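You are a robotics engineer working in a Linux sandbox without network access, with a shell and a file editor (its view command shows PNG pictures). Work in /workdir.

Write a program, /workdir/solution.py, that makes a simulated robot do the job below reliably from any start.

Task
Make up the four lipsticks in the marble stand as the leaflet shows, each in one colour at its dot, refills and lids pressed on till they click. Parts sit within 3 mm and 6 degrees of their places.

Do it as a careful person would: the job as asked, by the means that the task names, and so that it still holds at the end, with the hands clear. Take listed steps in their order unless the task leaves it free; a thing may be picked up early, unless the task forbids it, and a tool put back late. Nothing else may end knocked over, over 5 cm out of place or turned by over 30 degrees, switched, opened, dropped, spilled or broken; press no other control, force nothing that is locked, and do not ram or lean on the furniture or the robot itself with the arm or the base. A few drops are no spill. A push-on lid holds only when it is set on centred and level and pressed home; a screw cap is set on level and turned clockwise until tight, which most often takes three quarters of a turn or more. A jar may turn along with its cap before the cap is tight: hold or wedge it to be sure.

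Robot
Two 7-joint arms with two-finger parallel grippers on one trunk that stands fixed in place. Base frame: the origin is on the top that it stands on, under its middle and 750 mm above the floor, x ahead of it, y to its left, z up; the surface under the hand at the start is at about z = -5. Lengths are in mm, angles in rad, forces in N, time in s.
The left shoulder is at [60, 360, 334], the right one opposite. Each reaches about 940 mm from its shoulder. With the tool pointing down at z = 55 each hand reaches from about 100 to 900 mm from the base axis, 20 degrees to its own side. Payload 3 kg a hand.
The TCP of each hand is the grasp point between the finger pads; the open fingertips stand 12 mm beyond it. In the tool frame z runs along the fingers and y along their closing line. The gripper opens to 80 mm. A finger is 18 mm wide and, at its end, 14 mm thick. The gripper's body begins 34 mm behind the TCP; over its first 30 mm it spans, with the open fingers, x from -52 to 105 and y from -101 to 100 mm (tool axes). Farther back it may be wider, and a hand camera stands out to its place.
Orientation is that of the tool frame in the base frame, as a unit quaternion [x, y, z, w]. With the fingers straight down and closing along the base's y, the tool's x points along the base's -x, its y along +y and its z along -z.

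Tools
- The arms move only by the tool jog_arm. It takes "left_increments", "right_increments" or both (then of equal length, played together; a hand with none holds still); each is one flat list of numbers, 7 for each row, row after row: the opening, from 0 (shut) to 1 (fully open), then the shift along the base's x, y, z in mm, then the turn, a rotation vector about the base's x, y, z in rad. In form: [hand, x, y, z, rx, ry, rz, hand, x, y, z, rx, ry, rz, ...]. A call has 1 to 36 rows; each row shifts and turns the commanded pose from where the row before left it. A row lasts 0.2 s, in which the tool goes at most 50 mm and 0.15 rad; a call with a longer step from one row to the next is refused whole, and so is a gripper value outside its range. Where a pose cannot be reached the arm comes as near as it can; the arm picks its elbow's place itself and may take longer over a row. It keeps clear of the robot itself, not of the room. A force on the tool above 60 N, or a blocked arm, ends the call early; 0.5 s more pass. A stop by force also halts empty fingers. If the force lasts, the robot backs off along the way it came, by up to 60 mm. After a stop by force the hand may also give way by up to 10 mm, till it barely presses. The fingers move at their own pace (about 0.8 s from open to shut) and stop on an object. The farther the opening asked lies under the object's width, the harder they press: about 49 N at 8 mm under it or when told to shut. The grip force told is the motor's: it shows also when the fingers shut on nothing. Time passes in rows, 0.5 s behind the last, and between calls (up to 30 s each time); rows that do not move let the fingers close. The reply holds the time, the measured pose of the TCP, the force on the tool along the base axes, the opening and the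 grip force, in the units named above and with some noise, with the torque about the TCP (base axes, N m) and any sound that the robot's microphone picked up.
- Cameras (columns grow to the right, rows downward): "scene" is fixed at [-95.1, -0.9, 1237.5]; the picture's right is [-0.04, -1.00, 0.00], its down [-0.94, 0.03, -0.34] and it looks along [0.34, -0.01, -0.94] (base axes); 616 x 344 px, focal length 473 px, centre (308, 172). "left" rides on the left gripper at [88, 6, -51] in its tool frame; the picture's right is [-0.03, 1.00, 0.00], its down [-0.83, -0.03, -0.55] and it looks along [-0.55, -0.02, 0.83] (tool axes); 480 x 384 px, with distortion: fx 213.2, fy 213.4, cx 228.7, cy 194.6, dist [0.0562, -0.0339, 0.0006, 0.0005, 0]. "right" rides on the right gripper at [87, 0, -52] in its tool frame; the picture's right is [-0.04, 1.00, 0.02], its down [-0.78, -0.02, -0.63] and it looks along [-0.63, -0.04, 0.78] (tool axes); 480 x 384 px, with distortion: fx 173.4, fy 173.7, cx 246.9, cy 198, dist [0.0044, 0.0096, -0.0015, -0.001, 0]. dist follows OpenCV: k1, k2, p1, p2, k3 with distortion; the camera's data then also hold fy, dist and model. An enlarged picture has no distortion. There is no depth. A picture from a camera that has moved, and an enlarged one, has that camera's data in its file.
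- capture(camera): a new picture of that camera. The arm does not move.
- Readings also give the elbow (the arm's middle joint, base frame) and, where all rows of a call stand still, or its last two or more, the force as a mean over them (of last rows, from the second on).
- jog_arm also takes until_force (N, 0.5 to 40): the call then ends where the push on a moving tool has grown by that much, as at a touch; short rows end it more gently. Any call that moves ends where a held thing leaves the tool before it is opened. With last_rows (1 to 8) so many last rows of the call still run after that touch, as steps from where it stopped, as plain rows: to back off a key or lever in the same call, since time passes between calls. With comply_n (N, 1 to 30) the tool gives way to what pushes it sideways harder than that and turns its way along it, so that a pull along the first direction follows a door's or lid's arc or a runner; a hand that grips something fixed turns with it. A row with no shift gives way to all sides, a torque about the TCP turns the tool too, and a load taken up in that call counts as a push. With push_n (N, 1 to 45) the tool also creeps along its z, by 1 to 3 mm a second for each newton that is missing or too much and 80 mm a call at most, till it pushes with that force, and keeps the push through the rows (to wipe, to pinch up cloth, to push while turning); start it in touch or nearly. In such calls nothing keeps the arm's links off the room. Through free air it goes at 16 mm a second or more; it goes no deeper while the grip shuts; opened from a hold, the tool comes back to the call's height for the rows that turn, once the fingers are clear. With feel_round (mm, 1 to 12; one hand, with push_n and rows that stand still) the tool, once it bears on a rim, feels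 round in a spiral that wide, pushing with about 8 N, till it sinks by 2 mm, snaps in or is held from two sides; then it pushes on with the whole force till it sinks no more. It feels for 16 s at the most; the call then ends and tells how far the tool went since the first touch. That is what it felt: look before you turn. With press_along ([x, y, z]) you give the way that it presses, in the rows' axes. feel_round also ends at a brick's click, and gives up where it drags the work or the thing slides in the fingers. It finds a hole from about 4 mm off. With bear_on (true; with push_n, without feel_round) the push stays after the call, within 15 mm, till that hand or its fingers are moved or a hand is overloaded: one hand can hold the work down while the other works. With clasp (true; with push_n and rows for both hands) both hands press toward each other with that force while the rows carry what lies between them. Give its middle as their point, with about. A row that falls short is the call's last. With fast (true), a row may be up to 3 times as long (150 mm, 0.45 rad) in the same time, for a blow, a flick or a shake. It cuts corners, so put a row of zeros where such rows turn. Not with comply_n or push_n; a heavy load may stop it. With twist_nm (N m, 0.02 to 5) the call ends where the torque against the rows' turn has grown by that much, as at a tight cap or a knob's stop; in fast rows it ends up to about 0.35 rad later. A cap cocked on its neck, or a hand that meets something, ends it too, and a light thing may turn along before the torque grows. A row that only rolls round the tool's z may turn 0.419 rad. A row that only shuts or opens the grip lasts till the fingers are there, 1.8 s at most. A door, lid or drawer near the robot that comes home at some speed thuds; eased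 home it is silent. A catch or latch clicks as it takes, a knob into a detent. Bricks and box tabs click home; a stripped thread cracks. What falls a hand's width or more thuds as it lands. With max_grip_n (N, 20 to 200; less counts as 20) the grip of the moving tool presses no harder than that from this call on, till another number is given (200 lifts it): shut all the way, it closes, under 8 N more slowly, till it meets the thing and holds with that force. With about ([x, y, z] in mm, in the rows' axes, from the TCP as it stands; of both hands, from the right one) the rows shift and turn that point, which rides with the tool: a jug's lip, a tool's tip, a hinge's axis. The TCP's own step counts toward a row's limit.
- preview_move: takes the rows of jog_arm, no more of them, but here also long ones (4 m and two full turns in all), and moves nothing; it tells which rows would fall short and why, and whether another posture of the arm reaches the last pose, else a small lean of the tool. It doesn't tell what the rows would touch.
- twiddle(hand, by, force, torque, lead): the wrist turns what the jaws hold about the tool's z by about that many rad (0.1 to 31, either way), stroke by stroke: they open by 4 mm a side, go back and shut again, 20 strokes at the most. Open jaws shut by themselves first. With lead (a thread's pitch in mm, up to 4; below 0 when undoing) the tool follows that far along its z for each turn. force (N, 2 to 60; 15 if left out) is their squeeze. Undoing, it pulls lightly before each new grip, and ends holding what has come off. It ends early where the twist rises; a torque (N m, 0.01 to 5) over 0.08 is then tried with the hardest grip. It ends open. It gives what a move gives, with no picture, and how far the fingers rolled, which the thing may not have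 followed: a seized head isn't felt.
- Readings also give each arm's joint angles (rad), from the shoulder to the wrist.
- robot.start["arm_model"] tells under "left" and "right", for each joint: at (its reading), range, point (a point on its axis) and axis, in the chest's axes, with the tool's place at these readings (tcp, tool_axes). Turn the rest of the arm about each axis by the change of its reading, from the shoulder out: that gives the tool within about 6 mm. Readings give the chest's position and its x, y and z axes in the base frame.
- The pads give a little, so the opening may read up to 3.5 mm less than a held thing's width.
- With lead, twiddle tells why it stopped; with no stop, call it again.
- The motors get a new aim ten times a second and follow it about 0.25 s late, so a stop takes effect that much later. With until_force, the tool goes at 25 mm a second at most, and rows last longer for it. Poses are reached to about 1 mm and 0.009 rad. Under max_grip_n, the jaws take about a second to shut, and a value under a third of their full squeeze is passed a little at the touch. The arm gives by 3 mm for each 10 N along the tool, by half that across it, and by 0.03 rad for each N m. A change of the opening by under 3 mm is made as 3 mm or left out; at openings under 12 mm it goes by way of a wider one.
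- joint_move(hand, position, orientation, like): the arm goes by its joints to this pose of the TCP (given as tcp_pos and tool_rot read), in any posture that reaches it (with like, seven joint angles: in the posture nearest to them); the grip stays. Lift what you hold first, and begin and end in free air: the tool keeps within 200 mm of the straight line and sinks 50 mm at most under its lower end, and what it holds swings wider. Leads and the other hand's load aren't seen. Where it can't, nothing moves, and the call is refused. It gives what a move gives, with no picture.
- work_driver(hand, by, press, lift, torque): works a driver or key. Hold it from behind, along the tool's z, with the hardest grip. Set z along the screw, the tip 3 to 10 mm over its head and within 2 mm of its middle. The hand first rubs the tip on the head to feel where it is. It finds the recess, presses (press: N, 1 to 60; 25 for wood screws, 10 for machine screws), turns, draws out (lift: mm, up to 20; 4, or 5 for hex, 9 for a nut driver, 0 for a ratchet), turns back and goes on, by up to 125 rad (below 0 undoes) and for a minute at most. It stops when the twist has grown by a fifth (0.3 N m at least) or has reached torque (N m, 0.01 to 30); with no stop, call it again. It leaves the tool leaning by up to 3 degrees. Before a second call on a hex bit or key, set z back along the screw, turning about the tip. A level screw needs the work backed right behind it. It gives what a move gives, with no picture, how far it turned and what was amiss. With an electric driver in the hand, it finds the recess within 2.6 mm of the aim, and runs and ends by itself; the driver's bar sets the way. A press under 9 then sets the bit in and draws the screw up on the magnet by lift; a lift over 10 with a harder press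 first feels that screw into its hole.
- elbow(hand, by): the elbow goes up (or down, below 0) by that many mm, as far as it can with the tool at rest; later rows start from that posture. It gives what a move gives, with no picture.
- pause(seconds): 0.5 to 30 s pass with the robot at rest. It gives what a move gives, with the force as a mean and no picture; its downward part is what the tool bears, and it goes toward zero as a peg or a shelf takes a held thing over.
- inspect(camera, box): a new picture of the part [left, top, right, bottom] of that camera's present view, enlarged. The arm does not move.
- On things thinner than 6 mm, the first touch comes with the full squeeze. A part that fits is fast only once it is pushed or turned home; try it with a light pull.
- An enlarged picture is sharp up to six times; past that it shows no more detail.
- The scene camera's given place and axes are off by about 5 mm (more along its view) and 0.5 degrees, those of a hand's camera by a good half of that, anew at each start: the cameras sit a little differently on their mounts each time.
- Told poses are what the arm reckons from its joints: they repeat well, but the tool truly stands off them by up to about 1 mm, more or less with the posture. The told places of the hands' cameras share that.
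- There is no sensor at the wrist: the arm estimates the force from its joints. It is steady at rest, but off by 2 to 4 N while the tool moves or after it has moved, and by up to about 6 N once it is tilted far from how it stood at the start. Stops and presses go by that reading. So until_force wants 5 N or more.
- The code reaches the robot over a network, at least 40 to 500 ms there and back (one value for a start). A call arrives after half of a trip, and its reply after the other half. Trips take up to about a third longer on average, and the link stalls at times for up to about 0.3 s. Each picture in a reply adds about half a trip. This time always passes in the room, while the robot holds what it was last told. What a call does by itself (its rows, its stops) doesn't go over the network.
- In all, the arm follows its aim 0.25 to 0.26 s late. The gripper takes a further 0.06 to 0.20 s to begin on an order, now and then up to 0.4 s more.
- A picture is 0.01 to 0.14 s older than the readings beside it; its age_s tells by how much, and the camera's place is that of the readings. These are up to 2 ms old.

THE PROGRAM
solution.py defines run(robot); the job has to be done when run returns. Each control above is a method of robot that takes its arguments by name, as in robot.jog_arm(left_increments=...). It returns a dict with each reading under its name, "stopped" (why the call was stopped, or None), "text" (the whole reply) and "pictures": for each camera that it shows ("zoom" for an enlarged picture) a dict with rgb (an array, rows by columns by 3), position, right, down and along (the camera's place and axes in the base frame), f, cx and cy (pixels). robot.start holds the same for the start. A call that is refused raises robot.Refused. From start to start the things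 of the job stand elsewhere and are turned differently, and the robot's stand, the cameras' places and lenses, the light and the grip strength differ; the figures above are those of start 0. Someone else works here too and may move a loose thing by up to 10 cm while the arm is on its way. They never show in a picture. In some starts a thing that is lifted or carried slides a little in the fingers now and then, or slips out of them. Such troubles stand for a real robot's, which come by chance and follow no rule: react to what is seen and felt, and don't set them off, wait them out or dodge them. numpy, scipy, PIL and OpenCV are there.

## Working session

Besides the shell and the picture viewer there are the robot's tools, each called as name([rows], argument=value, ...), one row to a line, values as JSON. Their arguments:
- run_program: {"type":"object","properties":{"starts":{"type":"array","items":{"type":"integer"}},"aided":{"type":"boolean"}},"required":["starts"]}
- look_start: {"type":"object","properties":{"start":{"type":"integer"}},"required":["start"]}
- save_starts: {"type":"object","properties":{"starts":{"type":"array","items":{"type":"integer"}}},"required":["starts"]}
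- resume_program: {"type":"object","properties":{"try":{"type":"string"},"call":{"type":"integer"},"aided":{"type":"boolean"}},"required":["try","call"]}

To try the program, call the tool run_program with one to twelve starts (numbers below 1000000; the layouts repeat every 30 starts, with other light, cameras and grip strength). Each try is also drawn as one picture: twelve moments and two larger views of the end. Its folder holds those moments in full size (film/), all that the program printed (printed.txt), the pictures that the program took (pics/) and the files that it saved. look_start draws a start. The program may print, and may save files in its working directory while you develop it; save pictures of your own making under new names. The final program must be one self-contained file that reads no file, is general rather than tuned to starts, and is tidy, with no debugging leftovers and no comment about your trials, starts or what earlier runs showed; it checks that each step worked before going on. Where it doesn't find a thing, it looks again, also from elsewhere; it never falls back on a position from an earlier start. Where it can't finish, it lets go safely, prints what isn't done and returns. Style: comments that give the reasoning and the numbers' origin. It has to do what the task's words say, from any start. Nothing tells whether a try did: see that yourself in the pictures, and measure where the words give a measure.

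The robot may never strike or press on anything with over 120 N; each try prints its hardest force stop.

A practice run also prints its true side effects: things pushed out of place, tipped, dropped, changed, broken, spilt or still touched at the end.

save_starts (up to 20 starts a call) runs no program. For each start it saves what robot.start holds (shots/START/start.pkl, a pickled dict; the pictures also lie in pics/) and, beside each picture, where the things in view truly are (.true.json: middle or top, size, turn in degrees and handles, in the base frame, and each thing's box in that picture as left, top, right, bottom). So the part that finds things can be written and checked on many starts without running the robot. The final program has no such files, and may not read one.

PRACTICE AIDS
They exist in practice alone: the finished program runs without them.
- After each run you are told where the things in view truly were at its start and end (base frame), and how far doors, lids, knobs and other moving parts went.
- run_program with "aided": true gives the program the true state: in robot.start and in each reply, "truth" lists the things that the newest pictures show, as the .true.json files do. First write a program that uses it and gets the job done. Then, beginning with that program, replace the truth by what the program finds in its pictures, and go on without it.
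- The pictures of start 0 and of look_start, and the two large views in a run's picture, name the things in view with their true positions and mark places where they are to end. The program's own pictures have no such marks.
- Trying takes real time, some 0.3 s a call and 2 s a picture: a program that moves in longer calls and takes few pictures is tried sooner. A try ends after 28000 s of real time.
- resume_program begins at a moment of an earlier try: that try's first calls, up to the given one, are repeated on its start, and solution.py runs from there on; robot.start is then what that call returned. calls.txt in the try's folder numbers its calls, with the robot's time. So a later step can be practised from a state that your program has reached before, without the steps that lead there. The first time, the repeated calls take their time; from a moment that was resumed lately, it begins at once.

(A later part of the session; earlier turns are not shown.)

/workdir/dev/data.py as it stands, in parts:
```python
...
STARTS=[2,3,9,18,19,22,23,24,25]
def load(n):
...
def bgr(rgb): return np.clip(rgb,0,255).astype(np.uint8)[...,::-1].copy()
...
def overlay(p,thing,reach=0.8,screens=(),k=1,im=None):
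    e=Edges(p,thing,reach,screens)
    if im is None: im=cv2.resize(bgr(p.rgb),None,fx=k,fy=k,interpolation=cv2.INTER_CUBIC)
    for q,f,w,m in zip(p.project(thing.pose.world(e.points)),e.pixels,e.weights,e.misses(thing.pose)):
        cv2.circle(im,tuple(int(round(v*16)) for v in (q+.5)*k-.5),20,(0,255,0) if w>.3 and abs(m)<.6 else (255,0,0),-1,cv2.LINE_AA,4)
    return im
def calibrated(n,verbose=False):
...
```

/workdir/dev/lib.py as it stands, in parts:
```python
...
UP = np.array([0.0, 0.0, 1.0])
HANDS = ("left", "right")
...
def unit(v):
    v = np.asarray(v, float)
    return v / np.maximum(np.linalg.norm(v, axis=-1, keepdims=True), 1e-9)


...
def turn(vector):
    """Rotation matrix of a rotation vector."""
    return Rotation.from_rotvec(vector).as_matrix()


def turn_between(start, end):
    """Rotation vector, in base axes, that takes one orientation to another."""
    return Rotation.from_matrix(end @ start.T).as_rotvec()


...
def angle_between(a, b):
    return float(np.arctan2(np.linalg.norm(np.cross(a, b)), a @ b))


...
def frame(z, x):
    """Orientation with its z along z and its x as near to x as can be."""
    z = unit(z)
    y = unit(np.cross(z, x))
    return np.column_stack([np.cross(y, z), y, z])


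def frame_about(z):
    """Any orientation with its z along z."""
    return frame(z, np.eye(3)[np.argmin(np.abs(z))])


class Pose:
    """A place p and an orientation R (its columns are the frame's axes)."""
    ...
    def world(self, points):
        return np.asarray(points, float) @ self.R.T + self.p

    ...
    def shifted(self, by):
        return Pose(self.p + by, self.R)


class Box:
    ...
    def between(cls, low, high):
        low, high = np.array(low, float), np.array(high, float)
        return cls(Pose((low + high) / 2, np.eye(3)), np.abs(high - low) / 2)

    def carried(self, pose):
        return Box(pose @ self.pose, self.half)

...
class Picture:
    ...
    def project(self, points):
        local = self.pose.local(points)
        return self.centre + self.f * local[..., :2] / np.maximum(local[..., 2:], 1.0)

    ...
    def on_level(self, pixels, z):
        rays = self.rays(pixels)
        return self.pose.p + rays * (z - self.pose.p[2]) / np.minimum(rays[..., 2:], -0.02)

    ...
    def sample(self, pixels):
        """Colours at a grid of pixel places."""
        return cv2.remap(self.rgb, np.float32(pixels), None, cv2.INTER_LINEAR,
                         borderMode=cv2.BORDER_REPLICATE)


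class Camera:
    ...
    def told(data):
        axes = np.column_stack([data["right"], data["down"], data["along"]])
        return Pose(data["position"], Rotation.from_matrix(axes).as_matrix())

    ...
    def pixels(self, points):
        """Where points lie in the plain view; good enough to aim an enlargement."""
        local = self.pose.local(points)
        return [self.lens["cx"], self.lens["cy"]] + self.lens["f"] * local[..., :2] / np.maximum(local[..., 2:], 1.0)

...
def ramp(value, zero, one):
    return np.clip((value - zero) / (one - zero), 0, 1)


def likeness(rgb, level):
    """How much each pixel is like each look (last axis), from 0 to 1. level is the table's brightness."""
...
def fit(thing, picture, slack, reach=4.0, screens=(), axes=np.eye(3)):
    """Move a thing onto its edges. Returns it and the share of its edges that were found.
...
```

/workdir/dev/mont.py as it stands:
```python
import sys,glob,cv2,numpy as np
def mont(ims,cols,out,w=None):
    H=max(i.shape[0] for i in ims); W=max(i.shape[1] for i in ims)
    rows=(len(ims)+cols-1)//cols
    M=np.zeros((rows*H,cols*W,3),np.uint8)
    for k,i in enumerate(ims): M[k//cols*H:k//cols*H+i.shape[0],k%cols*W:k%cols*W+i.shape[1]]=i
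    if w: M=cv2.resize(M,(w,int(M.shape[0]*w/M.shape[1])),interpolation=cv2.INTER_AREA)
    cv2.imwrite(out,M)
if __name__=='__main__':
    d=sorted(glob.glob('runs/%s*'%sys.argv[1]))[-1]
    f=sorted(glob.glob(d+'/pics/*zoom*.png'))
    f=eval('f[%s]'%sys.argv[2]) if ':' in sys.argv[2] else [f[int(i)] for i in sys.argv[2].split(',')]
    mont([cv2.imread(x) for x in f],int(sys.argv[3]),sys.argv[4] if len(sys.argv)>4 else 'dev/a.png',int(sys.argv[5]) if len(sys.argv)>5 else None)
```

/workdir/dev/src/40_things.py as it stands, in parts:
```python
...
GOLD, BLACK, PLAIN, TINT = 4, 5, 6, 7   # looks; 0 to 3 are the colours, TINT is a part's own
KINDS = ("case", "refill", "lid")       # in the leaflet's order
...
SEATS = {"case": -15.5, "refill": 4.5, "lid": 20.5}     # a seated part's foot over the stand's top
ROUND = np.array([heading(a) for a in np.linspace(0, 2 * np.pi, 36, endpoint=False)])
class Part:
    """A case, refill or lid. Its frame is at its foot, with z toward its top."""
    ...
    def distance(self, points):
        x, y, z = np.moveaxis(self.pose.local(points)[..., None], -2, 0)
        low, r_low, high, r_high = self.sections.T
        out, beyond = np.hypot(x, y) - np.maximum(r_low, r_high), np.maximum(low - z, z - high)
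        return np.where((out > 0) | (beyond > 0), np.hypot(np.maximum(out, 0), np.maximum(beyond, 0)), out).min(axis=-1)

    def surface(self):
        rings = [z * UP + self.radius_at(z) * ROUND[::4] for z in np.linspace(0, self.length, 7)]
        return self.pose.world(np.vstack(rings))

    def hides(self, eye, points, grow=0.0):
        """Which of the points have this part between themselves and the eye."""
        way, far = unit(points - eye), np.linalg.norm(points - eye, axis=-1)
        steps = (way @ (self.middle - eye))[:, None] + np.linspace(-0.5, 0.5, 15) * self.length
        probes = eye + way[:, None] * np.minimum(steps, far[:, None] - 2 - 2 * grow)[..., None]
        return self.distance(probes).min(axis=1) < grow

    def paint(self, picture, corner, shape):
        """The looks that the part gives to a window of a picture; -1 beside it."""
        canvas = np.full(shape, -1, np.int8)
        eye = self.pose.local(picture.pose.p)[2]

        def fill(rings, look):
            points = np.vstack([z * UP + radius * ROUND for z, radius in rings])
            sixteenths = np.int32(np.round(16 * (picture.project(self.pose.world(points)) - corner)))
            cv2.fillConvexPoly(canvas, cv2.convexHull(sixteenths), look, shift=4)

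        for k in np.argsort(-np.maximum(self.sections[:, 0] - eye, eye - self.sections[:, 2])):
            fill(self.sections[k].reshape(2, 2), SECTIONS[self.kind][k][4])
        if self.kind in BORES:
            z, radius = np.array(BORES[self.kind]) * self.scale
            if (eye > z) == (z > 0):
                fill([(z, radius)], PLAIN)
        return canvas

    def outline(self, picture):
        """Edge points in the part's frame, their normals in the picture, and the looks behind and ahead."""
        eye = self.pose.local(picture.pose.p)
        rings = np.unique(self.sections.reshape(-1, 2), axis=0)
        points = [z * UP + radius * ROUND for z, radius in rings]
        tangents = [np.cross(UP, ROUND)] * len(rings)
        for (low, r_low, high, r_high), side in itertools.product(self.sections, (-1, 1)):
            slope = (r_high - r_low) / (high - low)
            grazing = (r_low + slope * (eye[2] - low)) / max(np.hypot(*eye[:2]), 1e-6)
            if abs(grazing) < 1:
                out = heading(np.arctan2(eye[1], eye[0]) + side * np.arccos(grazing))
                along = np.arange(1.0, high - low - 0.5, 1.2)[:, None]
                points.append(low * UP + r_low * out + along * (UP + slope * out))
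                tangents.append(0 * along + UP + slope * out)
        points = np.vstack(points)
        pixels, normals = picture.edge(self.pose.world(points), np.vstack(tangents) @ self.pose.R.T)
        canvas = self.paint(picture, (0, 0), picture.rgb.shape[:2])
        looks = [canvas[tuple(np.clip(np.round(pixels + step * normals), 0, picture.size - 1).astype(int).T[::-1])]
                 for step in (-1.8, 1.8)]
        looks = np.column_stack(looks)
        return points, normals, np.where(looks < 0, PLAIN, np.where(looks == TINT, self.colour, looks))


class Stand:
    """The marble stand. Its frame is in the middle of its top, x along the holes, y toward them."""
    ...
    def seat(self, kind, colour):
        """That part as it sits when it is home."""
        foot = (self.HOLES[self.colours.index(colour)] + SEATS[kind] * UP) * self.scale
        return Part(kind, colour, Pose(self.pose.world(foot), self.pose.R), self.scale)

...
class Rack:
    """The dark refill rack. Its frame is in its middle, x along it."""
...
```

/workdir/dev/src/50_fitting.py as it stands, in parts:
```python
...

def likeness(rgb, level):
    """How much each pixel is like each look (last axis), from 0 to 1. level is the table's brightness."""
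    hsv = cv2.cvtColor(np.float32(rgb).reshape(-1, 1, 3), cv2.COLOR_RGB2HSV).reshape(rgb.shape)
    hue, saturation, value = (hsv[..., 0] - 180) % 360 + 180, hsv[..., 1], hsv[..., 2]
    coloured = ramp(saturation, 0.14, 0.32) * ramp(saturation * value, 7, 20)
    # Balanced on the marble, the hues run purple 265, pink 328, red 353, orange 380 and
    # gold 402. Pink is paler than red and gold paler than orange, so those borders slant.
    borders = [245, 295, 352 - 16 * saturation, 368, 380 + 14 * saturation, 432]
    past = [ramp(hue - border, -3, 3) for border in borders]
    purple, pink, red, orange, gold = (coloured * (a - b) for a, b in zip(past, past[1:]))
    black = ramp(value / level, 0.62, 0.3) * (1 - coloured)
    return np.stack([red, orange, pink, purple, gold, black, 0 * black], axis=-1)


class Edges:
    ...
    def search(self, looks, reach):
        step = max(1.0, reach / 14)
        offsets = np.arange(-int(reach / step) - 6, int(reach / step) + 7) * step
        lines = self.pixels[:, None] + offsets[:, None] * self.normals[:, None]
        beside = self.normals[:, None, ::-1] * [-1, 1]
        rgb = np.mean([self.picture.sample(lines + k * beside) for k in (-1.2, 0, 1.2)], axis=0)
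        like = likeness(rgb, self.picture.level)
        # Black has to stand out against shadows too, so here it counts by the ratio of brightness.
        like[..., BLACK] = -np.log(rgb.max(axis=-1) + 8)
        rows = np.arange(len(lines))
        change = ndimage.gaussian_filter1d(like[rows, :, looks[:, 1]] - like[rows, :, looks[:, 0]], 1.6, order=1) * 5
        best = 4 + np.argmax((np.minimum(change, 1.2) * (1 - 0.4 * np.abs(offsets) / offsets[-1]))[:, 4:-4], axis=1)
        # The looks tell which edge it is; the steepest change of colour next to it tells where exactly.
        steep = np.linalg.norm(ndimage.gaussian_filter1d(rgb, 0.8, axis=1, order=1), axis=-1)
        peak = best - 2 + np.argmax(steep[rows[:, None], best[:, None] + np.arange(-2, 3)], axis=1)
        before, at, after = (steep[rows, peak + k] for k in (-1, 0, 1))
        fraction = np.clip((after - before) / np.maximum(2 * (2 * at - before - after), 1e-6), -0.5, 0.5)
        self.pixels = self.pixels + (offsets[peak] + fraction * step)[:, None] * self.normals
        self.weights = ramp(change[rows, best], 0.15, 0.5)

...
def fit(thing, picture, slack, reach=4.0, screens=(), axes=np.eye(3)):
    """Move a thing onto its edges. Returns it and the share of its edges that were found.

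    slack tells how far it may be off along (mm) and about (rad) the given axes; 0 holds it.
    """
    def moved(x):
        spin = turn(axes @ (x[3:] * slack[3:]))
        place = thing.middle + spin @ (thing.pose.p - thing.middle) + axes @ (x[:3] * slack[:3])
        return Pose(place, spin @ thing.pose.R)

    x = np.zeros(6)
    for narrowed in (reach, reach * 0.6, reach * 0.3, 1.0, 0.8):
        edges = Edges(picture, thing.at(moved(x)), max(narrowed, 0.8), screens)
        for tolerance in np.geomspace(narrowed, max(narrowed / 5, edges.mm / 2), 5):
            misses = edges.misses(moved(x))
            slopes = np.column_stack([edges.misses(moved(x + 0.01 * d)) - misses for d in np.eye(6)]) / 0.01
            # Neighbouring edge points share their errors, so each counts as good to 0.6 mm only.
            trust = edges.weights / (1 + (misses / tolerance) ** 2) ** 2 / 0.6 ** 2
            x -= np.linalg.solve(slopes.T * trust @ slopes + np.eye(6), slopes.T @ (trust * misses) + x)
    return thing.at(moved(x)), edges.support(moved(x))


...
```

View /workdir/dev/a.png

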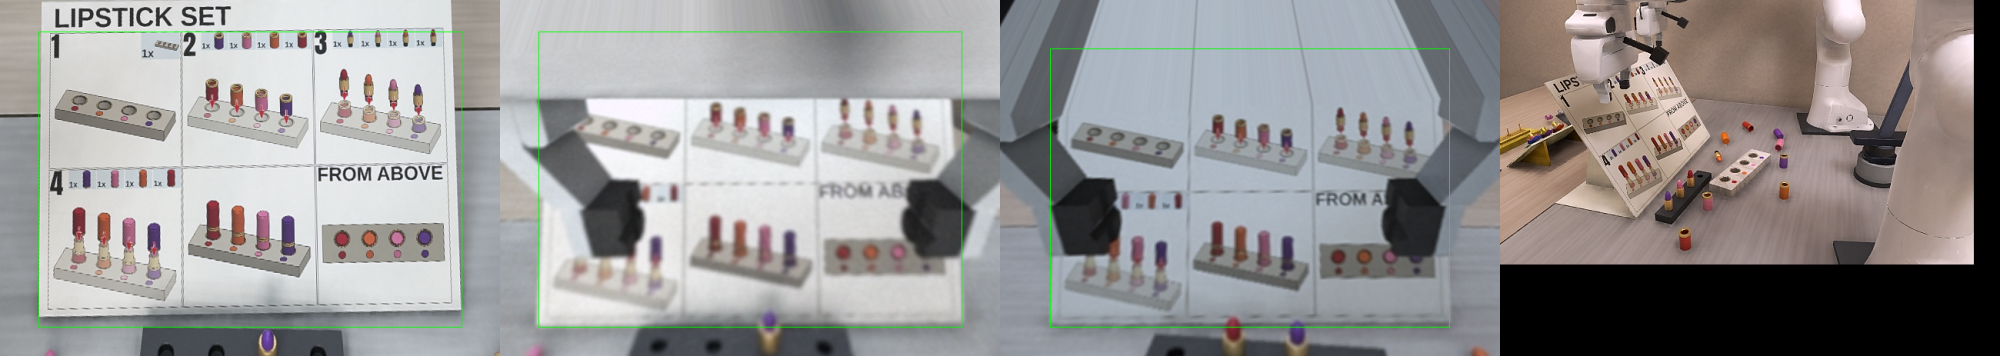

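```bash
cd /workdir/dev && python3 - <<'EOF'
p='src/40_things.py'; s=open(p).read()
s=s.replace('''    def paint(self, picture, corner, shape):
        """The looks that the part gives to a window of a picture; -1 beside it."""
''','''    def paint(self, picture, corner, shape, sunk=0.0):
        """The looks that the part gives to a window of a picture; -1 beside it. A hole hides sunk mm."""
''')
s=s.replace('''            points = np.vstack([z * UP + radius * ROUND for z, radius in rings])
            sixteenths''','''            points = np.vstack([max(z, sunk) * UP + radius * ROUND for z, radius in rings])
            sixteenths''')
s=s.replace('''        looks = np.column_stack(looks)
        return points''','''        looks = np.column_stack(looks)
        looks[(looks == PLAIN).any(axis=1)] = PLAIN   # the chamfered mouth has no clear edge
        return points''')
s+='''

class Leaflet:
    """The leaflet's board. foot is the middle of its lower edge: x to the right, y away from the robot."""

    LEAN, ASPECT = np.radians(35), 0.78

    def __init__(self, foot, width):
        self.foot, self.width = foot, width
        face = foot @ Pose(np.zeros(3), turn([-self.LEAN, 0, 0]))
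        self.box = Box.between((-width / 2, 0, -4), (width / 2, 14, self.ASPECT * width)).carried(face)


class Room:
    """What is known of the table and the things on it."""

    def __init__(self):
        self.table = -5.0      # as the task tells it, until it is measured
        self.stand = self.rack = self.leaflet = None
        self.loose = {}        # by (kind, colour)
        self.seated = set()    # of (kind, colour)

    def seated_parts(self):
        return [self.stand.seat(*key) for key in sorted(self.seated)]

    def solids(self, but=()):
        """All that stands on the table, but for the parts with the given keys."""
        return ([thing.box for thing in (self.stand, self.rack, self.leaflet) if thing]
                + [part for part in [*self.loose.values(), *self.seated_parts()] if part.key not in but])
'''
open(p,'w').write(s)
EOF
cat > src/60_finding.py <<'EOF'


# ------------------------------------------------------------ finding things


class TopView(Picture):
    """Pictures from one place, joined and seen as by a camera there that looks straight down."""

    def __init__(self, pictures, low, high, z, cell):
        eye = pictures[0].pose.p
        rows, columns = np.int32((np.array(high) - low)[:2] / cell)
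        super().__init__(np.zeros((rows, columns, 3), np.float32), (eye[2] - z) / cell,
                         np.array([high[1] - eye[1], high[0] - eye[0]]) / cell, Pose(eye, frame(-UP, [0, -1, 0])))
        self.cell, self.valid = cell, np.zeros((rows, columns), bool)
        self.grid = np.stack(np.meshgrid(np.arange(columns), np.arange(rows)), axis=-1)
        places = self.on_level(self.grid, z)
        for picture in pictures:
            seen, rgb = self.mask(picture.shows, z), picture.sample(picture.project(places))
            shared = seen & self.valid
            if shared.sum() > 100:   # each picture has its own exposure
                rgb *= np.median((self.rgb[shared] + 1) / (rgb[shared] + 1))
            self.rgb[seen], self.valid[seen] = rgb[seen], True
        if self.valid.any():
            self.rgb[~self.valid] = np.median(self.rgb[self.valid][::7], axis=0)
        self.value = self.rgb.max(axis=-1)
        self.level = np.median(self.value[::4, ::4])
        stride = int(10 / cell)
        self.table_light = cv2.resize(ndimage.percentile_filter(self.value[::stride, ::stride], 45, 21), (columns, rows)) + 1
        self.like = likeness(self.rgb, self.table_light)

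    def mask(self, test, z):
        """A test of places on the level z, for all pixels (worked out for every third)."""
        coarse = test(self.on_level(self.grid[::3, ::3] + 1, z))
        return np.kron(coarse, np.ones((3, 3), bool))[:self.size[1], :self.size[0]]

    def blobs(self, mask, least, most):
        """Patches with an area (mm^2) between the bounds, the largest first, each as its pixels."""
        labels = ndimage.label(mask)[0]
        patches = [np.argwhere(labels[window] == k + 1)[:, ::-1] + [window[1].start, window[0].start]
                   for k, window in enumerate(ndimage.find_objects(labels))]
        return sorted((p for p in patches if least < len(p) * self.cell ** 2 < most), key=len, reverse=True)


def find_stand(view, room):
    """Any two coloured dots at a multiple of the pitch suggest a stand; its rings confirm it."""
    known = room.stand
    top = known.pose.p[2] if known else room.table + Stand.SIZE[2]
    tinted = view.like[..., :4].sum(axis=-1)
    spots = [view.on_level(blob.mean(axis=0), top) for blob in view.blobs(tinted > 0.3, 50, 330)]
    best, best_support, tried = None, 0.55, []
    for (a, b), (i, j) in itertools.product(itertools.permutations(spots, 2), itertools.combinations(range(4), 2)):
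        scale = np.linalg.norm(b - a) / (Stand.DOTS[j, 0] - Stand.DOTS[i, 0])
        if not 0.85 < scale < 1.15:
            continue
        scale, axes = known.scale if known else scale, frame(UP, b - a)
        pose = Pose((a + b) / 2 - axes @ (Stand.DOTS[i] + Stand.DOTS[j]) * scale / 2, axes)
        patches = pose.world((Stand.DOTS[:, None] + 3 * ROUND) * scale)
        like = likeness(view.sample(view.project(patches)), view.level).mean(axis=1)
        colours = max(itertools.permutations(range(4)), key=lambda order: like[range(4), order].sum())
        if np.sum(like[range(4), colours] > 0.25) < (2 if known else 3) or any(
                np.abs(patches - earlier).max() < 0.7 for earlier in tried):
            continue
        tried.append(patches)
        stand = Stand(pose, scale, known.colours if known else colours)
        stand, support = fit(stand, view, (3, 3, 0, 0, 0, 0.05), 3.0, [stand.seat(*key) for key in room.seated])
        if support > best_support:
            best, best_support = stand, support
    return best


def find_leaflet(view, room):
    """The leaflet's foot is the nearest sharp, straight line that is much longer than stand or rack."""
    light = np.log(view.value + 10)
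    yaws, across, ahead = np.radians(np.arange(-30, 30, 0.3)), np.arange(-480.0, 480, 4), np.arange(250.0, 700)
    flat = np.stack(np.meshgrid(ahead, across, [room.table + 3], indexing="ij"), axis=-1)[:, :, 0]
    sharpness = np.abs(ndimage.gaussian_filter(light, (0.8, 1.5), order=(1, 0))) / view.cell
    sharpness[~ndimage.binary_erosion(view.valid, iterations=4)] = 0
    lined = np.array([cv2.remap(sharpness, np.float32(view.project(flat @ turn(UP * yaw).T)), None, cv2.INTER_LINEAR)
                      for yaw in yaws])
    lined = ramp(ndimage.maximum_filter1d(lined, 3, axis=1), 0.02, 0.05)
    share = ndimage.uniform_filter1d(lined, 90, axis=2, mode="constant")   # over 360 mm
    at_yaw, at_ahead, at_across = np.nonzero(share > max(0.93 * share.max(), 0.7))
    if not len(at_yaw):
        return None
    middles = ahead[at_ahead] * np.cos(yaws[at_yaw]) - across[at_across] * np.sin(yaws[at_yaw])
    k = int(np.median(at_yaw[middles < middles.min() + 40]))
    row = at_ahead[at_yaw == k].min() + 2
    # The printed frame runs along just above the foot; with it, the line's ends stand out from things beside it.
    along = np.minimum(lined[k, row - 2:row + 3].max(axis=0), lined[k, row + 6:row + 18].max(axis=0))
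    gain = np.cumsum(along - 0.5)
    first, last = np.unravel_index(np.argmax(np.triu(gain - gain[:, None])), (len(gain),) * 2)
    foot = turn(UP * yaws[k]) @ [ahead[row], (across[first] + across[last]) / 2 + 2, room.table + 3]
    return Leaflet(Pose(foot, turn(UP * (yaws[k] - np.pi / 2))), across[last] - across[first] + 16)


def find_rack(view, room):
    """The rack is the dark block of its size; the refills' stems are too thin to count."""
    scale, kernel = room.stand.scale, cv2.getStructuringElement(cv2.MORPH_ELLIPSE, (int(19 / view.cell),) * 2)
    z = room.table + Rack.SIZE[2] * scale / 2
    best, best_support = None, 0.55
    for threshold in (0.25, 0.7):
        dark = np.uint8(view.like[..., BLACK] > threshold)
        dark |= cv2.morphologyEx(dark, cv2.MORPH_CLOSE, kernel, iterations=2) & (view.like[..., :BLACK].sum(axis=-1) > 0.1)
        dark = cv2.morphologyEx(cv2.morphologyEx(dark, cv2.MORPH_CLOSE, np.ones((7, 7))), cv2.MORPH_OPEN, kernel)
        for blob in view.blobs(dark, 5000, 22000):
            corners = view.on_level(cv2.boxPoints(cv2.minAreaRect(blob)), z)
            side = max(np.diff(corners[:3], axis=0), key=np.linalg.norm)
            rack, support = fit(Rack(Pose(corners.mean(axis=0), frame(UP, side)), scale), view,
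                                (10, 10, 0, 0, 0, 0.1), 10.0, [room.stand.box])
            if support > best_support and view.valid[tuple(np.int32(np.clip(
                    view.project(rack.box.surface(500)), 0, view.size - 1)).T[::-1])].all():
                best, best_support = rack, support
    return best


def resting_ways(place, room):
    """How a part may rest near a place: (kind, axis, height of its middle, sunk, hole or None, odds)."""
    scale, stand = room.stand.scale, room.stand
    floors = [(room.table, 1.0)] + [(thing.box.pose.p[2] + thing.box.half[2], 0.9) for thing in (stand, room.rack)
                                    if thing and thing.box.distance(place) < 40]
    for kind in KINDS:
        part = Part(kind, 0, None, scale)
        for floor, odds in floors:
            yield kind, UP, floor + part.length / 2, 0.0, None, odds
            if kind != "refill":
                yield kind, -UP, floor + part.length / 2, 0.0, None, odds * 0.95
            for axis in ROUND:
                yield kind, axis, floor + part.radius, 0.0, None, odds
        holes = [(stand.seat(kind, colour).pose.p, stand.pose.p[2] + SEATS["lid"] * scale * (kind != "case"))
                 for colour in range(4) if (kind, colour) not in room.seated
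                 and (kind == "case" or ("case", colour) in room.seated)]
        if kind == "refill" and room.rack:
            holes += [(foot, room.table + Rack.SIZE[2] * scale) for foot in room.rack.pose.world(Rack.FLOORS * scale)]
        for foot, rim in holes:
            if np.linalg.norm(foot - place) < 130:
                yield kind, UP, foot[2] + part.length / 2, rim - foot[2], foot, 1.05


def explain(view, evidence, colour, blob, room):
    """The parts that could make a coloured blob, as (score, share of the best possible score, part, sunk)."""
    half, play = int(75 / view.cell), int(9 / view.cell)
    spot = blob.mean(axis=0)
    corner = np.int32(spot) - half
    windows = {look: cv2.getRectSubPix(evidence[colour if look == TINT else look], (2 * (half + play) + 1,) * 2,
                                       tuple(np.float64(corner + half))) for look in (TINT, GOLD, BLACK)}
    blocks = [thing.box for thing in (room.stand, room.rack, room.leaflet) if thing]
    guesses = []
    for kind, axis, z, sunk, hole, odds in resting_ways(view.on_level(spot, room.table + 25), room):
        part = Part(kind, colour, None, room.stand.scale)
        tint_at = part.length * (0.82 if kind == "refill" else 0.5)
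        foot = view.on_level(spot, z + axis[2] * (tint_at - part.length / 2)) - axis * tint_at
        part.pose = Pose(foot, frame_about(axis))
        canvas = part.paint(view, corner, (2 * half + 1,) * 2, sunk)
        x, y, width, height = cv2.boundingRect(np.uint8(canvas >= 0))
        canvas = canvas[y:y + height, x:x + width]
        scores = sum(cv2.matchTemplate(window[y:y + height + 2 * play, x:x + width + 2 * play],
                                       np.float32(canvas == look), cv2.TM_CCORR) for look, window in windows.items())
        _, score, _, at = cv2.minMaxLoc(scores)
        part.pose = part.pose.shifted(view.on_level(spot + at - play, z) - view.on_level(spot, z))
        if hole is not None:
            possible = np.linalg.norm(part.pose.p - hole) < 9
        else:
            under = part.middle - UP * (part.length / 2 if axis[2] else part.radius)
            possible = (min(box.distance(under + 6 * UP) for box in blocks) > 0
                        and min(under[2] - room.table, *(box.distance(under) for box in blocks)) < 2)
        if possible:
            guesses.append((score * odds, score / np.isin(canvas, (TINT, GOLD)).sum(), part, sunk))
    return sorted(guesses, key=lambda guess: -guess[0])


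def find_parts(view, room):
    """The loose parts in a view, as {key: (part, how sure)}: each blob gets the part that explains it best."""
    stand, eye = room.stand, view.pose.p
    ignored = ~view.valid | view.mask(lambda p: room.leaflet.box.hides(eye, p, -1.0) | (
        np.abs(room.leaflet.foot.local(p)[..., :2] + [0, 280]) > [590, 440]).any(axis=-1), room.table + 20)
    known = np.zeros(view.valid.shape, np.uint8)
    for part in room.seated_parts():
        known |= part.paint(view, (0, 0), known.shape, stand.pose.p[2] - part.pose.p[2]) >= 0
    for spot in Stand.DOTS:
        cv2.fillConvexPoly(known, np.int32(view.project(stand.pose.world((spot + Stand.DOT_RADIUS * ROUND) * stand.scale))), 1)
    fringe = cv2.getStructuringElement(cv2.MORPH_ELLIPSE, (2 * int(2.5 / view.cell) + 1,) * 2)
    ignored |= cv2.dilate(known, fringe) > 0

    # A pixel speaks for a look that it is like and against one that it is not. Glints may
    # be gold, and black says little where the rack is behind it.
    evidence = [1.7 * view.like[..., look] - 0.7 for look in range(BLACK + 1)]
    evidence[GOLD] = np.maximum(evidence[GOLD], ramp(view.value / view.table_light, 1.1, 1.35) - 0.7)
    evidence[BLACK] *= 0.5
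    if room.rack:
        evidence[BLACK][view.mask(lambda p: room.rack.box.hides(eye, p), room.table)] = 0

    found = {}
    blobs = [(colour, blob) for colour in range(4) for blob in view.blobs(
        ndimage.binary_opening((view.like[..., colour] > 0.5) & ~ignored, iterations=int(1.2 / view.cell)), 22, 9000)]
    while blobs:
        blobs.sort(key=lambda entry: len(entry[1]))
        colour, blob = blobs.pop()
        for plane in evidence:
            plane[ignored] = -0.1
        guesses = [guess for guess in explain(view, evidence, colour, blob, room) if guess[1] > 0.25]
        rivals = []
        for score, share, part, sunk in guesses:
            if score > 0.8 * guesses[0][0] and len(rivals) < 5 and not any(
                    part.kind == rival.kind and part.axis @ rival.axis > 0.8 for _, _, rival, _ in rivals):
                part, support = fit(part, view, (3, 3, 0, 0, 0, 0.1), 3.0, room.solids(but=room.loose))
                rivals.append((score / guesses[0][0] + 0.7 * support, share + support, part, sunk))
        if not rivals:
            continue
        _, sureness, part, sunk = max(rivals, key=lambda rival: rival[0])
        if sureness < 0.85:
            continue
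        if sureness > found.get(part.key, (None, 0))[1]:
            found[part.key] = part, sureness
        ignored |= cv2.dilate(np.uint8(part.paint(view, (0, 0), known.shape, sunk) >= 0), fringe) > 0
        blobs = [(c, b[~ignored[b[:, 1], b[:, 0]]]) for c, b in blobs + [(colour, blob)]]
        blobs = [(c, b) for c, b in blobs if 22 < len(b) * view.cell ** 2 and len(b) < len(blob)]
    return found
EOF
cat >> data.py <<'EOF'
def correct_scene(pics,seen,true):
    pts=np.vstack([Stand.HOLES,Stand.DOTS]); told=pics[0].pose
    rays=unit(told.local(seen.pose.world(pts*seen.scale)))
    def misses(x):
        local=(told@Pose(x[:3],turn(x[3:]))).local(true.pose.world(pts*true.scale))
        return np.r_[np.cross(local,rays).ravel()/0.3,x/[5,5,10,.009,.009,.009]]
    x=least_squares(misses,np.zeros(6),x_scale='jac').x; return Pose(x[:3],turn(x[3:]))
def compare(d,found):
    out=[]
    for t in d['get']('case')+d['get']('k refill')+d['get']('lid'):
        m=[(np.linalg.norm(p.middle-t['centre']),p,q) for p,q in found.values()]; m=min(m,key=lambda a:a[0]) if m else (99,)
        if m[0]>20: out.append('MISS:'+t['name'][9:]); continue
        e,p,q=m; ok=t['name'].endswith(p.kind) and abs(np.degrees(angle_between(p.axis,UP))-t['tilt'])<30
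        out.append(('' if ok else 'WRONG:')+'%s%d:%.0f/%.1f'%(p.kind[0],p.colour,e,q))
    return ' '.join(out)+' n=%d'%len(found)
EOF
cat > t9.py <<'EOF'
from data import *
import time
for n in [int(a) for a in sys.argv[1:]] or STARTS:
    d=calibrated(n); room=Room(); T=d['tag']('tile'); t0=time.time()
    assert abs(T[0].pose.R-T[-1].pose.R).max()<1e-6
    v=TopView(T,(-60,-600),(720,600),room.table+10,.8); t1=time.time()
    s=find_stand(v,room); t2=time.time()
    C=correct_scene(T,s,d['stand'])
    for p in T: p.pose=p.pose@C
    room.stand=d['stand']; room.table=d['table']
    v=TopView(T,(-60,-600),(720,600),room.table+10,.8); t3=time.time()
    room.leaflet=L=find_leaflet(v,room); t4=time.time(); room.rack=R=find_rack(v,room); t5=time.time()
    tl=d['get']('leaflet')[0]; tr=d['get']('rack')[0]; yaw=lambda P:np.degrees(np.arctan2(P.R[1,0],P.R[0,0]))
    print(n,'stand',s.pose.p-d['stand'].pose.p,s.colours,'leaflet',L.foot.local(tl['centre'])[:2]-[0,tl['size'][1]/2],round(yaw(L.foot)-tl['yaw'],1),L.width-tl['size'][0],'rack',R and (R.pose.p-tr['centre'],round((yaw(R.pose)-tr['yaw']+90)%180-90)))
    f=find_parts(v,room); print('   ',compare(d,f),np.diff([t0,t1,t2,t3,t4,t5,time.time()]).round(1))
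EOF
python3 t9.py
```

```text
Traceback (most recent call last):
  File "/workdir/dev/t9.py", line 8, in <module>
    C=correct_scene(T,s,d['stand'])
  File "/workdir/dev/data.py", line 57, in correct_scene
    rays=unit(told.local(seen.pose.world(pts*seen.scale)))
                         ^^^^^^^^^
AttributeError: 'NoneType' object has no attribute 'pose'
```

```bash
cd /workdir/dev && cat > t10.py <<'EOF'
from data import *
import lib
ims=[]
for n in STARTS:
    d=calibrated(n); room=Room(); T=d['tag']('tile'); S=d['stand']
    v=TopView(T,S.pose.p[:2]-[90,140],S.pose.p[:2]+[90,140],S.pose.p[2],.8)
    of=lib.fit; log=[]
    def f(*a,**k):
        r=of(*a,**k); log.append(r); return r
    lib.fit=f; s=find_stand(v,room); lib.fit=of
    print(n,[round(r[1],2) for r in log],[int(len(b)*.64) for b in v.blobs(v.like[...,:4].sum(-1)>.3,20,500)])
    ims.append(overlay(v,max(log,key=lambda r:r[1])[0],k=2) if log else bgr(v.rgb))
mont(ims,3,'a.png',1500)
EOF
python3 t10.py
```

```text
2 [np.float64(0.39), np.float64(0.5), np.float64(0.38), np.float64(0.5), np.float64(0.39), np.float64(0.39)] [252, 231, 211, 140, 139, 136, 119, 84, 23]
3 [np.float64(0.39), np.float64(0.5), np.float64(0.38), np.float64(0.5), np.float64(0.39), np.float64(0.38)] [128, 126, 122, 120, 117, 117, 112, 88, 57]
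9 [np.float64(0.41), np.float64(0.51), np.float64(0.38), np.float64(0.5), np.float64(0.38), np.float64(0.38)] [216, 205, 128, 125, 124, 117]
18 [np.float64(0.38), np.float64(0.5), np.float64(0.38), np.float64(0.5), np.float64(0.37), np.float64(0.38), np.float64(0.38), np.float64(0.38), np.float64(0.49)] [226, 156, 129, 123, 122, 117]
19 [np.float64(0.72), np.float64(0.95), np.float64(0.4), np.float64(0.51), np.float64(0.73), np.float64(0.43), np.float64(0.72), np.float64(0.4), np.float64(0.51)] [400, 311, 136, 132, 131, 121, 76]
22 [np.float64(0.39), np.float64(0.5), np.float64(0.56), np.float64(0.74), np.float64(0.61), np.float64(0.6), np.float64(0.44), np.float64(0.39), np.float64(0.5)] [266, 160, 159, 158, 148]
23 [np.float64(0.38), np.float64(0.54), np.float64(0.47), np.float64(0.5), np.float64(0.4), np.float64(0.55)] [126, 120, 113, 102]
24 [np.float64(0.39), np.float64(0.5), np.float64(0.44), np.float64(0.56), np.float64(0.43), np.float64(0.09), np.float64(0.39), np.float64(0.12), np.float64(0.12), np.float64(0.16)] [273, 145, 142, 137, 135, 52, 38]
25 [np.float64(0.5), np.float64(0.45), np.float64(0.44), np.float64(0.5), np.float64(0.38), np.float64(0.4)] [200, 161, 160, 154, 142, 23]
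```

View /workdir/dev/a.png

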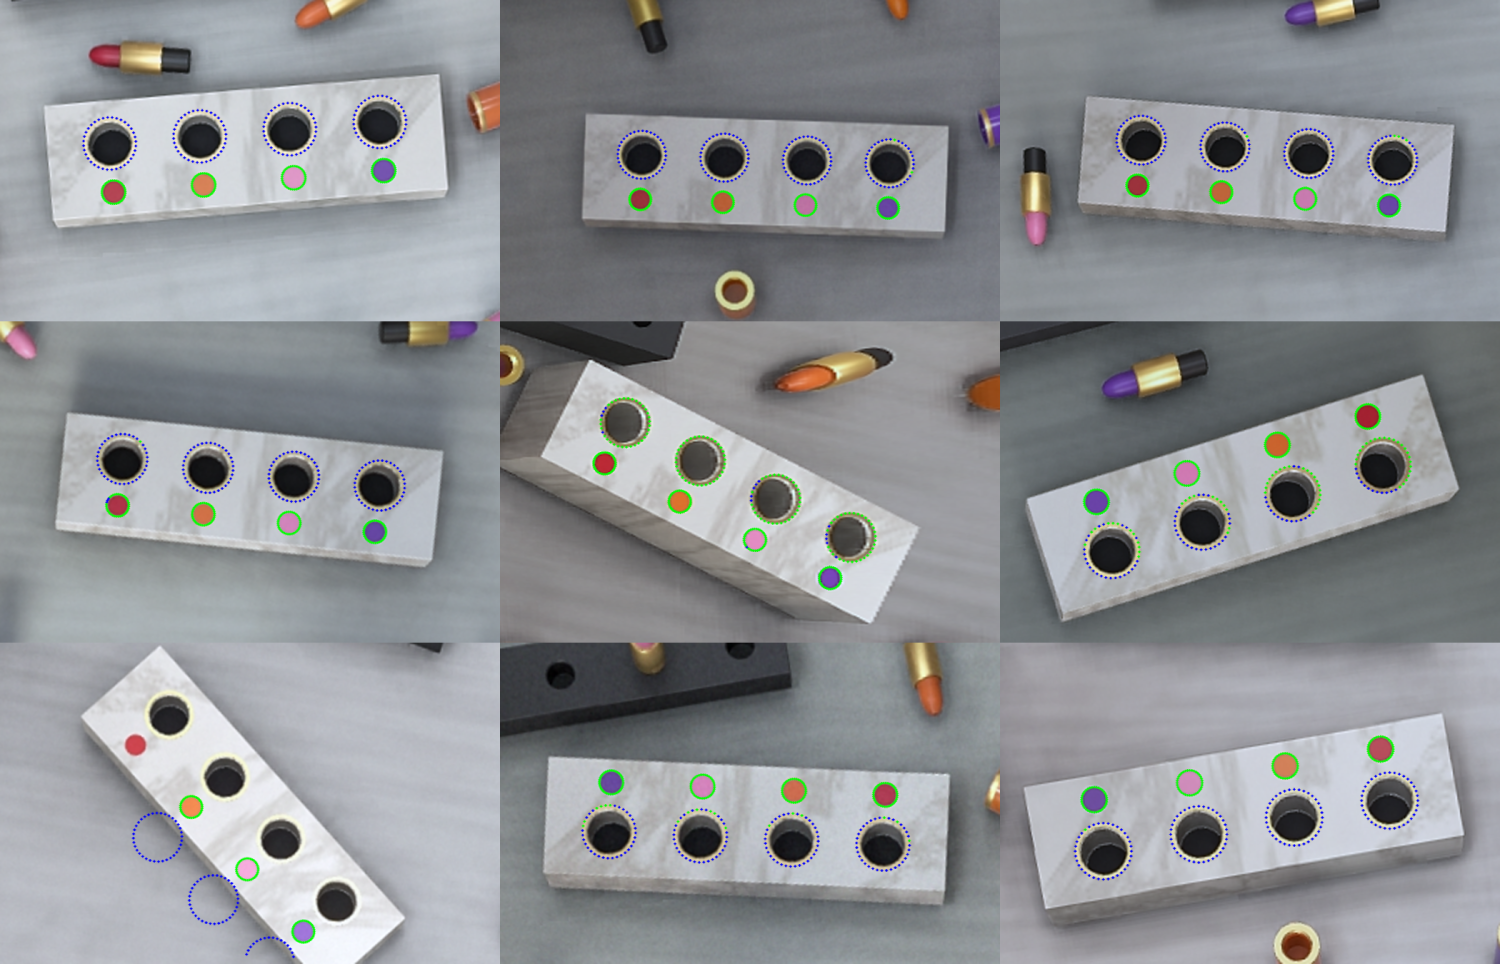

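```bash
cd /workdir/dev && python3 - <<'EOF'
p='src/50_fitting.py'; s=open(p).read()
s=s.replace('def likeness(rgb, level):','def likeness(rgb, level, palest=0.14):').replace('ramp(saturation, 0.14, 0.32)','ramp(saturation, palest, 0.32)')
s=s.replace('likeness(rgb, self.picture.level)','likeness(rgb, self.picture.level, palest=0.03)')
s=s.replace("each counts as good to 0.6 mm only","each counts as good to 1 mm only").replace(" / 0.6 ** 2","")
open(p,'w').write(s)
p='src/60_finding.py'; s=open(p).read()
a=s.index('def find_stand'); b=s.index('def find_leaflet')
s=s[:a]+'''def find_stand(view, room):
    """Any two coloured dots at a multiple of the pitch suggest a stand; its other dots and its holes confirm it."""
    known = room.stand
    top = known.pose.p[2] if known else room.table + Stand.SIZE[2]
    tinted = view.like[..., :4].sum(axis=-1)
    spots = [view.on_level(blob.mean(axis=0), top) for blob in view.blobs(tinted > 0.3, 50, 330)]
    guesses = []
    for (a, b), (i, j) in itertools.product(itertools.permutations(spots, 2), itertools.combinations(range(4), 2)):
        scale = np.linalg.norm(b - a) / (Stand.DOTS[j, 0] - Stand.DOTS[i, 0])
        if not 0.85 < scale < 1.15:
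            continue
        scale, axes = known.scale if known else scale, frame(UP, b - a)
        pose = Pose((a + b) / 2 - axes @ (Stand.DOTS[i] + Stand.DOTS[j]) * scale / 2, axes)
        dots, holes, marble = (view.sample(view.project(pose.world((centres[:, None] + radius * ROUND) * scale)))
                               for centres, radius in ((Stand.DOTS, 5), (Stand.HOLES, 6), (Stand.HOLES, 19)))
        like = likeness(dots, view.level).mean(axis=1)
        colours = known.colours if known else max(itertools.permutations(range(4)),
                                                  key=lambda order: like[range(4), order].sum())
        # Whether it is empty or filled, a hole is darker than the marble in its green.
        darker = ramp(holes[..., 1].mean(axis=1) / np.percentile(marble[..., 1], 70), 0.95, 0.6)
        guesses.append((like[range(4), colours].sum() + darker.sum(), Stand(pose, scale, colours)))
    for score, stand in sorted(guesses, key=lambda guess: -guess[0])[:3]:
        stand, support = fit(stand, view, (3, 3, 0, 0, 0, 0.05), 3.0, [stand.seat(*key) for key in room.seated])
        if score > (4.5 if known else 6.4) and support > 0.3:
            return stand
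    return None


'''+s[b:]
open(p,'w').write(s)
EOF
python3 t9.py
```

```text
2 stand [ 8.52  2.68 -4.15] [0, 1, 2, 3] leaflet [0.71 2.47] 0.6 4.0 rack None
    MISS:case c1:1/1.3 MISS:case MISS:case r0:1/1.6 r1:1/1.7 r2:1/1.7 r3:7/1.3 l0:1/1.7 l1:1/1.7 l2:1/1.5 l3:1/1.6 n=9 [1.4 0.2 1.3 0.9 0.2 2.1]
3 stand [-5.98 -8.1  -2.2 ] [0, 1, 2, 3] leaflet [3.87 2.77] 0.5 11.0 rack None
    c0:1/1.4 c1:1/1.4 MISS:case c3:1/1.4 r0:0/1.8 r1:0/1.7 r2:0/1.7 r3:6/1.2 l0:1/1.4 l1:0/1.7 l2:0/1.6 l3:1/1.6 n=11 [1.3 0.3 1.2 0.9 0.1 2.1]
9 stand [-1.6  -8.42 -0.35] [0, 1, 2, 3] leaflet [1.61 3.63] -0.2 18.0 rack (array([ 1.2 , -0.05,  0.16]), 0)
    c0:1/1.4 c1:2/1.4 MISS:case c3:2/1.2 r0:1/1.7 r1:0/1.8 r2:1/1.5 r3:1/1.7 l0:1/1.5 l1:1/1.8 l2:1/1.6 l3:1/1.7 n=11 [1.3 0.1 1.2 0.8 0.2 2.6]
18 stand [-3.36  1.08  5.  ] [0, 1, 2, 3] leaflet [-3.74  2.85] -0.2 15.0 rack None
    c0:1/1.5 c1:1/1.1 c2:1/1.4 c3:1/1.4 r0:1/1.5 r1:1/1.7 r2:0/1.6 r3:1/1.8 l0:1/1.5 l1:1/1.8 l2:0/1.3 l3:1/1.6 n=12 [0.9 0.2 0.8 0.9 0.2 2.1]
19 stand [-6.15 20.81  5.6 ] [0, 1, 2, 3] leaflet [4.91 2.72] -0.3 20.0 rack None
    c0:1/1.6 c1:1/1.7 c2:1/1.5 c3:1/1.6 r0:12/1.5 r1:1/1.6 r2:11/1.5 r3:11/1.5 MISS:lid l1:1/1.7 l2:1/0.9 l3:1/1.4 n=11 [0.8 0.1 0.8 0.9 0.2 3. ]
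22 stand [-4.22  3.82 -4.7 ] [0, 1, 2, 3] leaflet [-0.57  2.55] 0.1 22.0 rack None
    c0:2/1.6 c1:2/1.8 c2:2/1.4 c3:1/1.3 r0:2/1.7 r1:2/1.5 r2:3/1.7 r3:2/1.5 l0:2/1.6 l1:1/1.8 l2:2/1.4 l3:2/1.6 n=12 [1.2 0.2 1.2 0.9 0.1 2.2]
23 stand [-8.98  4.77  4.65] [0, 1, 2, 3] leaflet [-4.89  4.  ] 0.2 22.0 rack (array([-0.21, -1.16,  0.23]), 0)
    c0:1/1.3 c1:1/1.3 c2:1/1.2 c3:1/1.2 r0:1/1.3 r1:1/1.4 r2:1/1.7 r3:1/1.4 l0:1/1.1 l1:1/1.6 l2:1/1.3 l3:1/1.5 n=12 [0.8 0.2 0.8 0.9 0.1 2.5]
24 stand [-8.98  2.39 -3.1 ] [0, 1, 2, 3] leaflet [-2.23  3.28] 0.0 14.0 rack (array([ 1.25, -0.17, -0.11]), 0)
    c0:3/1.3 c1:1/1.5 c2:2/1.2 c3:2/1.3 r0:2/1.8 r1:1/1.6 r2:0/1.2 r3:1/1.5 l0:1/1.4 l1:1/1.6 l2:1/1.4 l3:1/1.4 n=12 [0.9 0.3 0.8 0.9 0.2 2.4]Traceback (most recent call last):
  File "/workdir/dev/t9.py", line 5, in <module>
    assert abs(T[0].pose.R-T[-1].pose.R).max()<1e-6
           ^^^^^^^^^^^^^^^^^^^^^^^^^^^^^^^^^^^^^^^^
AssertionError
```

```bash
cd /workdir/dev && cat > t10.py <<'EOF'
from data import *
import lib
d=load(25); T=d['tag']('tile')
for t in T[:7]: print(np.degrees(turn_between(T[12].pose.R,t.pose.R)),t.pose.p,t.centre,t.f)
print({k:v for k,v in pickle.load(open('../shots/25/start.pkl','rb'))['pictures']['scene'].items() if k!='rgb'})
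import collections
C=collections.defaultdict(list)
for n in range(30):
    for c,p in pickle.load(open('../shots/%d/start.pkl'%n,'rb'))['pictures'].items(): C[c,p.get('model')].append((n,int(p['f'])))
for k in C: print(k,len(C[k]),C[k][:8])
for n in STARTS:
    d=load(n)
    for h in HANDS:
        M=[p['pic'].tool.R[2,2] for p in d['pics'] if p['cam']==h]; print(np.degrees(np.arccos(-max(M))).round(1),end=' ')
ims=[]
for n in [2,3,18,19,22,25]:
    d=calibrated(n); room=Room(); T=d['tag']('tile'); room.stand=d['stand']; room.table=d['table']; c=np.array(d['get']('rack')[0]['centre'])
    v=TopView(T,c[:2]-[90,170],c[:2]+[90,170],c[2],.8)
    of=lib.fit; log=[]
    def f(*a,**k):
        r=of(*a,**k); log.append(r); return r
    lib.fit=f; s=find_rack(v,room); lib.fit=of
    print(n,[round(r[1],2) for r in log])
    ims.append(overlay(v,max(log,key=lambda r:r[1])[0],k=2) if log else cv2.resize(bgr(v.like[...,[BLACK]*3]*255),None,fx=2,fy=2))
mont(ims,3,'a.png',1300)
EOF
python3 t10.py
```

```text
[ 0.    0.   -0.01] [-96.   10.8 890.2] [1505.3  840.4] 1240.2
[ 0. -0. -0.] [-96.   10.8 890.2] [1505.3  508.8] 1240.2
[ 0. -0. -0.] [-96.   10.8 890.2] [1505.3  171.5] 1240.2
[ 0. -0. -0.] [-96.   10.8 890.2] [1505.3 -165.8] 1240.2
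[ 0. -0. -0.] [-96.   10.8 890.2] [1505.3 -497.4] 1240.2
[ 0. -0. -0.] [-96.   10.8 890.2] [908.8 840.4] 1240.2
[ 0. -0. -0.] [-96.   10.8 890.2] [908.8 508.8] 1240.2
{'position': array([-96. ,  10.8, 890.2]), 'right': array([ 0.17, -0.99,  0.  ]), 'down': array([-0.88, -0.15, -0.46]), 'along': array([ 0.45,  0.08, -0.89]), 'f': 253.7, 'cx': 308.0, 'cy': 172.0, 'age_s': 0.049}
('scene', None) 30 [(0, 472), (1, 285), (2, 324), (3, 401), (4, 472), (5, 328), (6, 472), (7, 472)]
('right', 'radial') 30 [(0, 173), (1, 161), (2, 162), (3, 185), (4, 221), (5, 154), (6, 168), (7, 176)]
('left', 'radial') 30 [(0, 213), (1, 206), (2, 147), (3, 162), (4, 173), (5, 146), (6, 147), (7, 196)]
0.1 0.3 0.3 0.2 0.3 0.3 0.3 0.2 0.3 0.3 0.3 0.3 0.2 0.3 0.3 0.3 0.3 0.3 2 []
3 []
18 [np.float64(0.14)]
19 [np.float64(0.47)]
22 []
25 [np.float64(0.51)]
```

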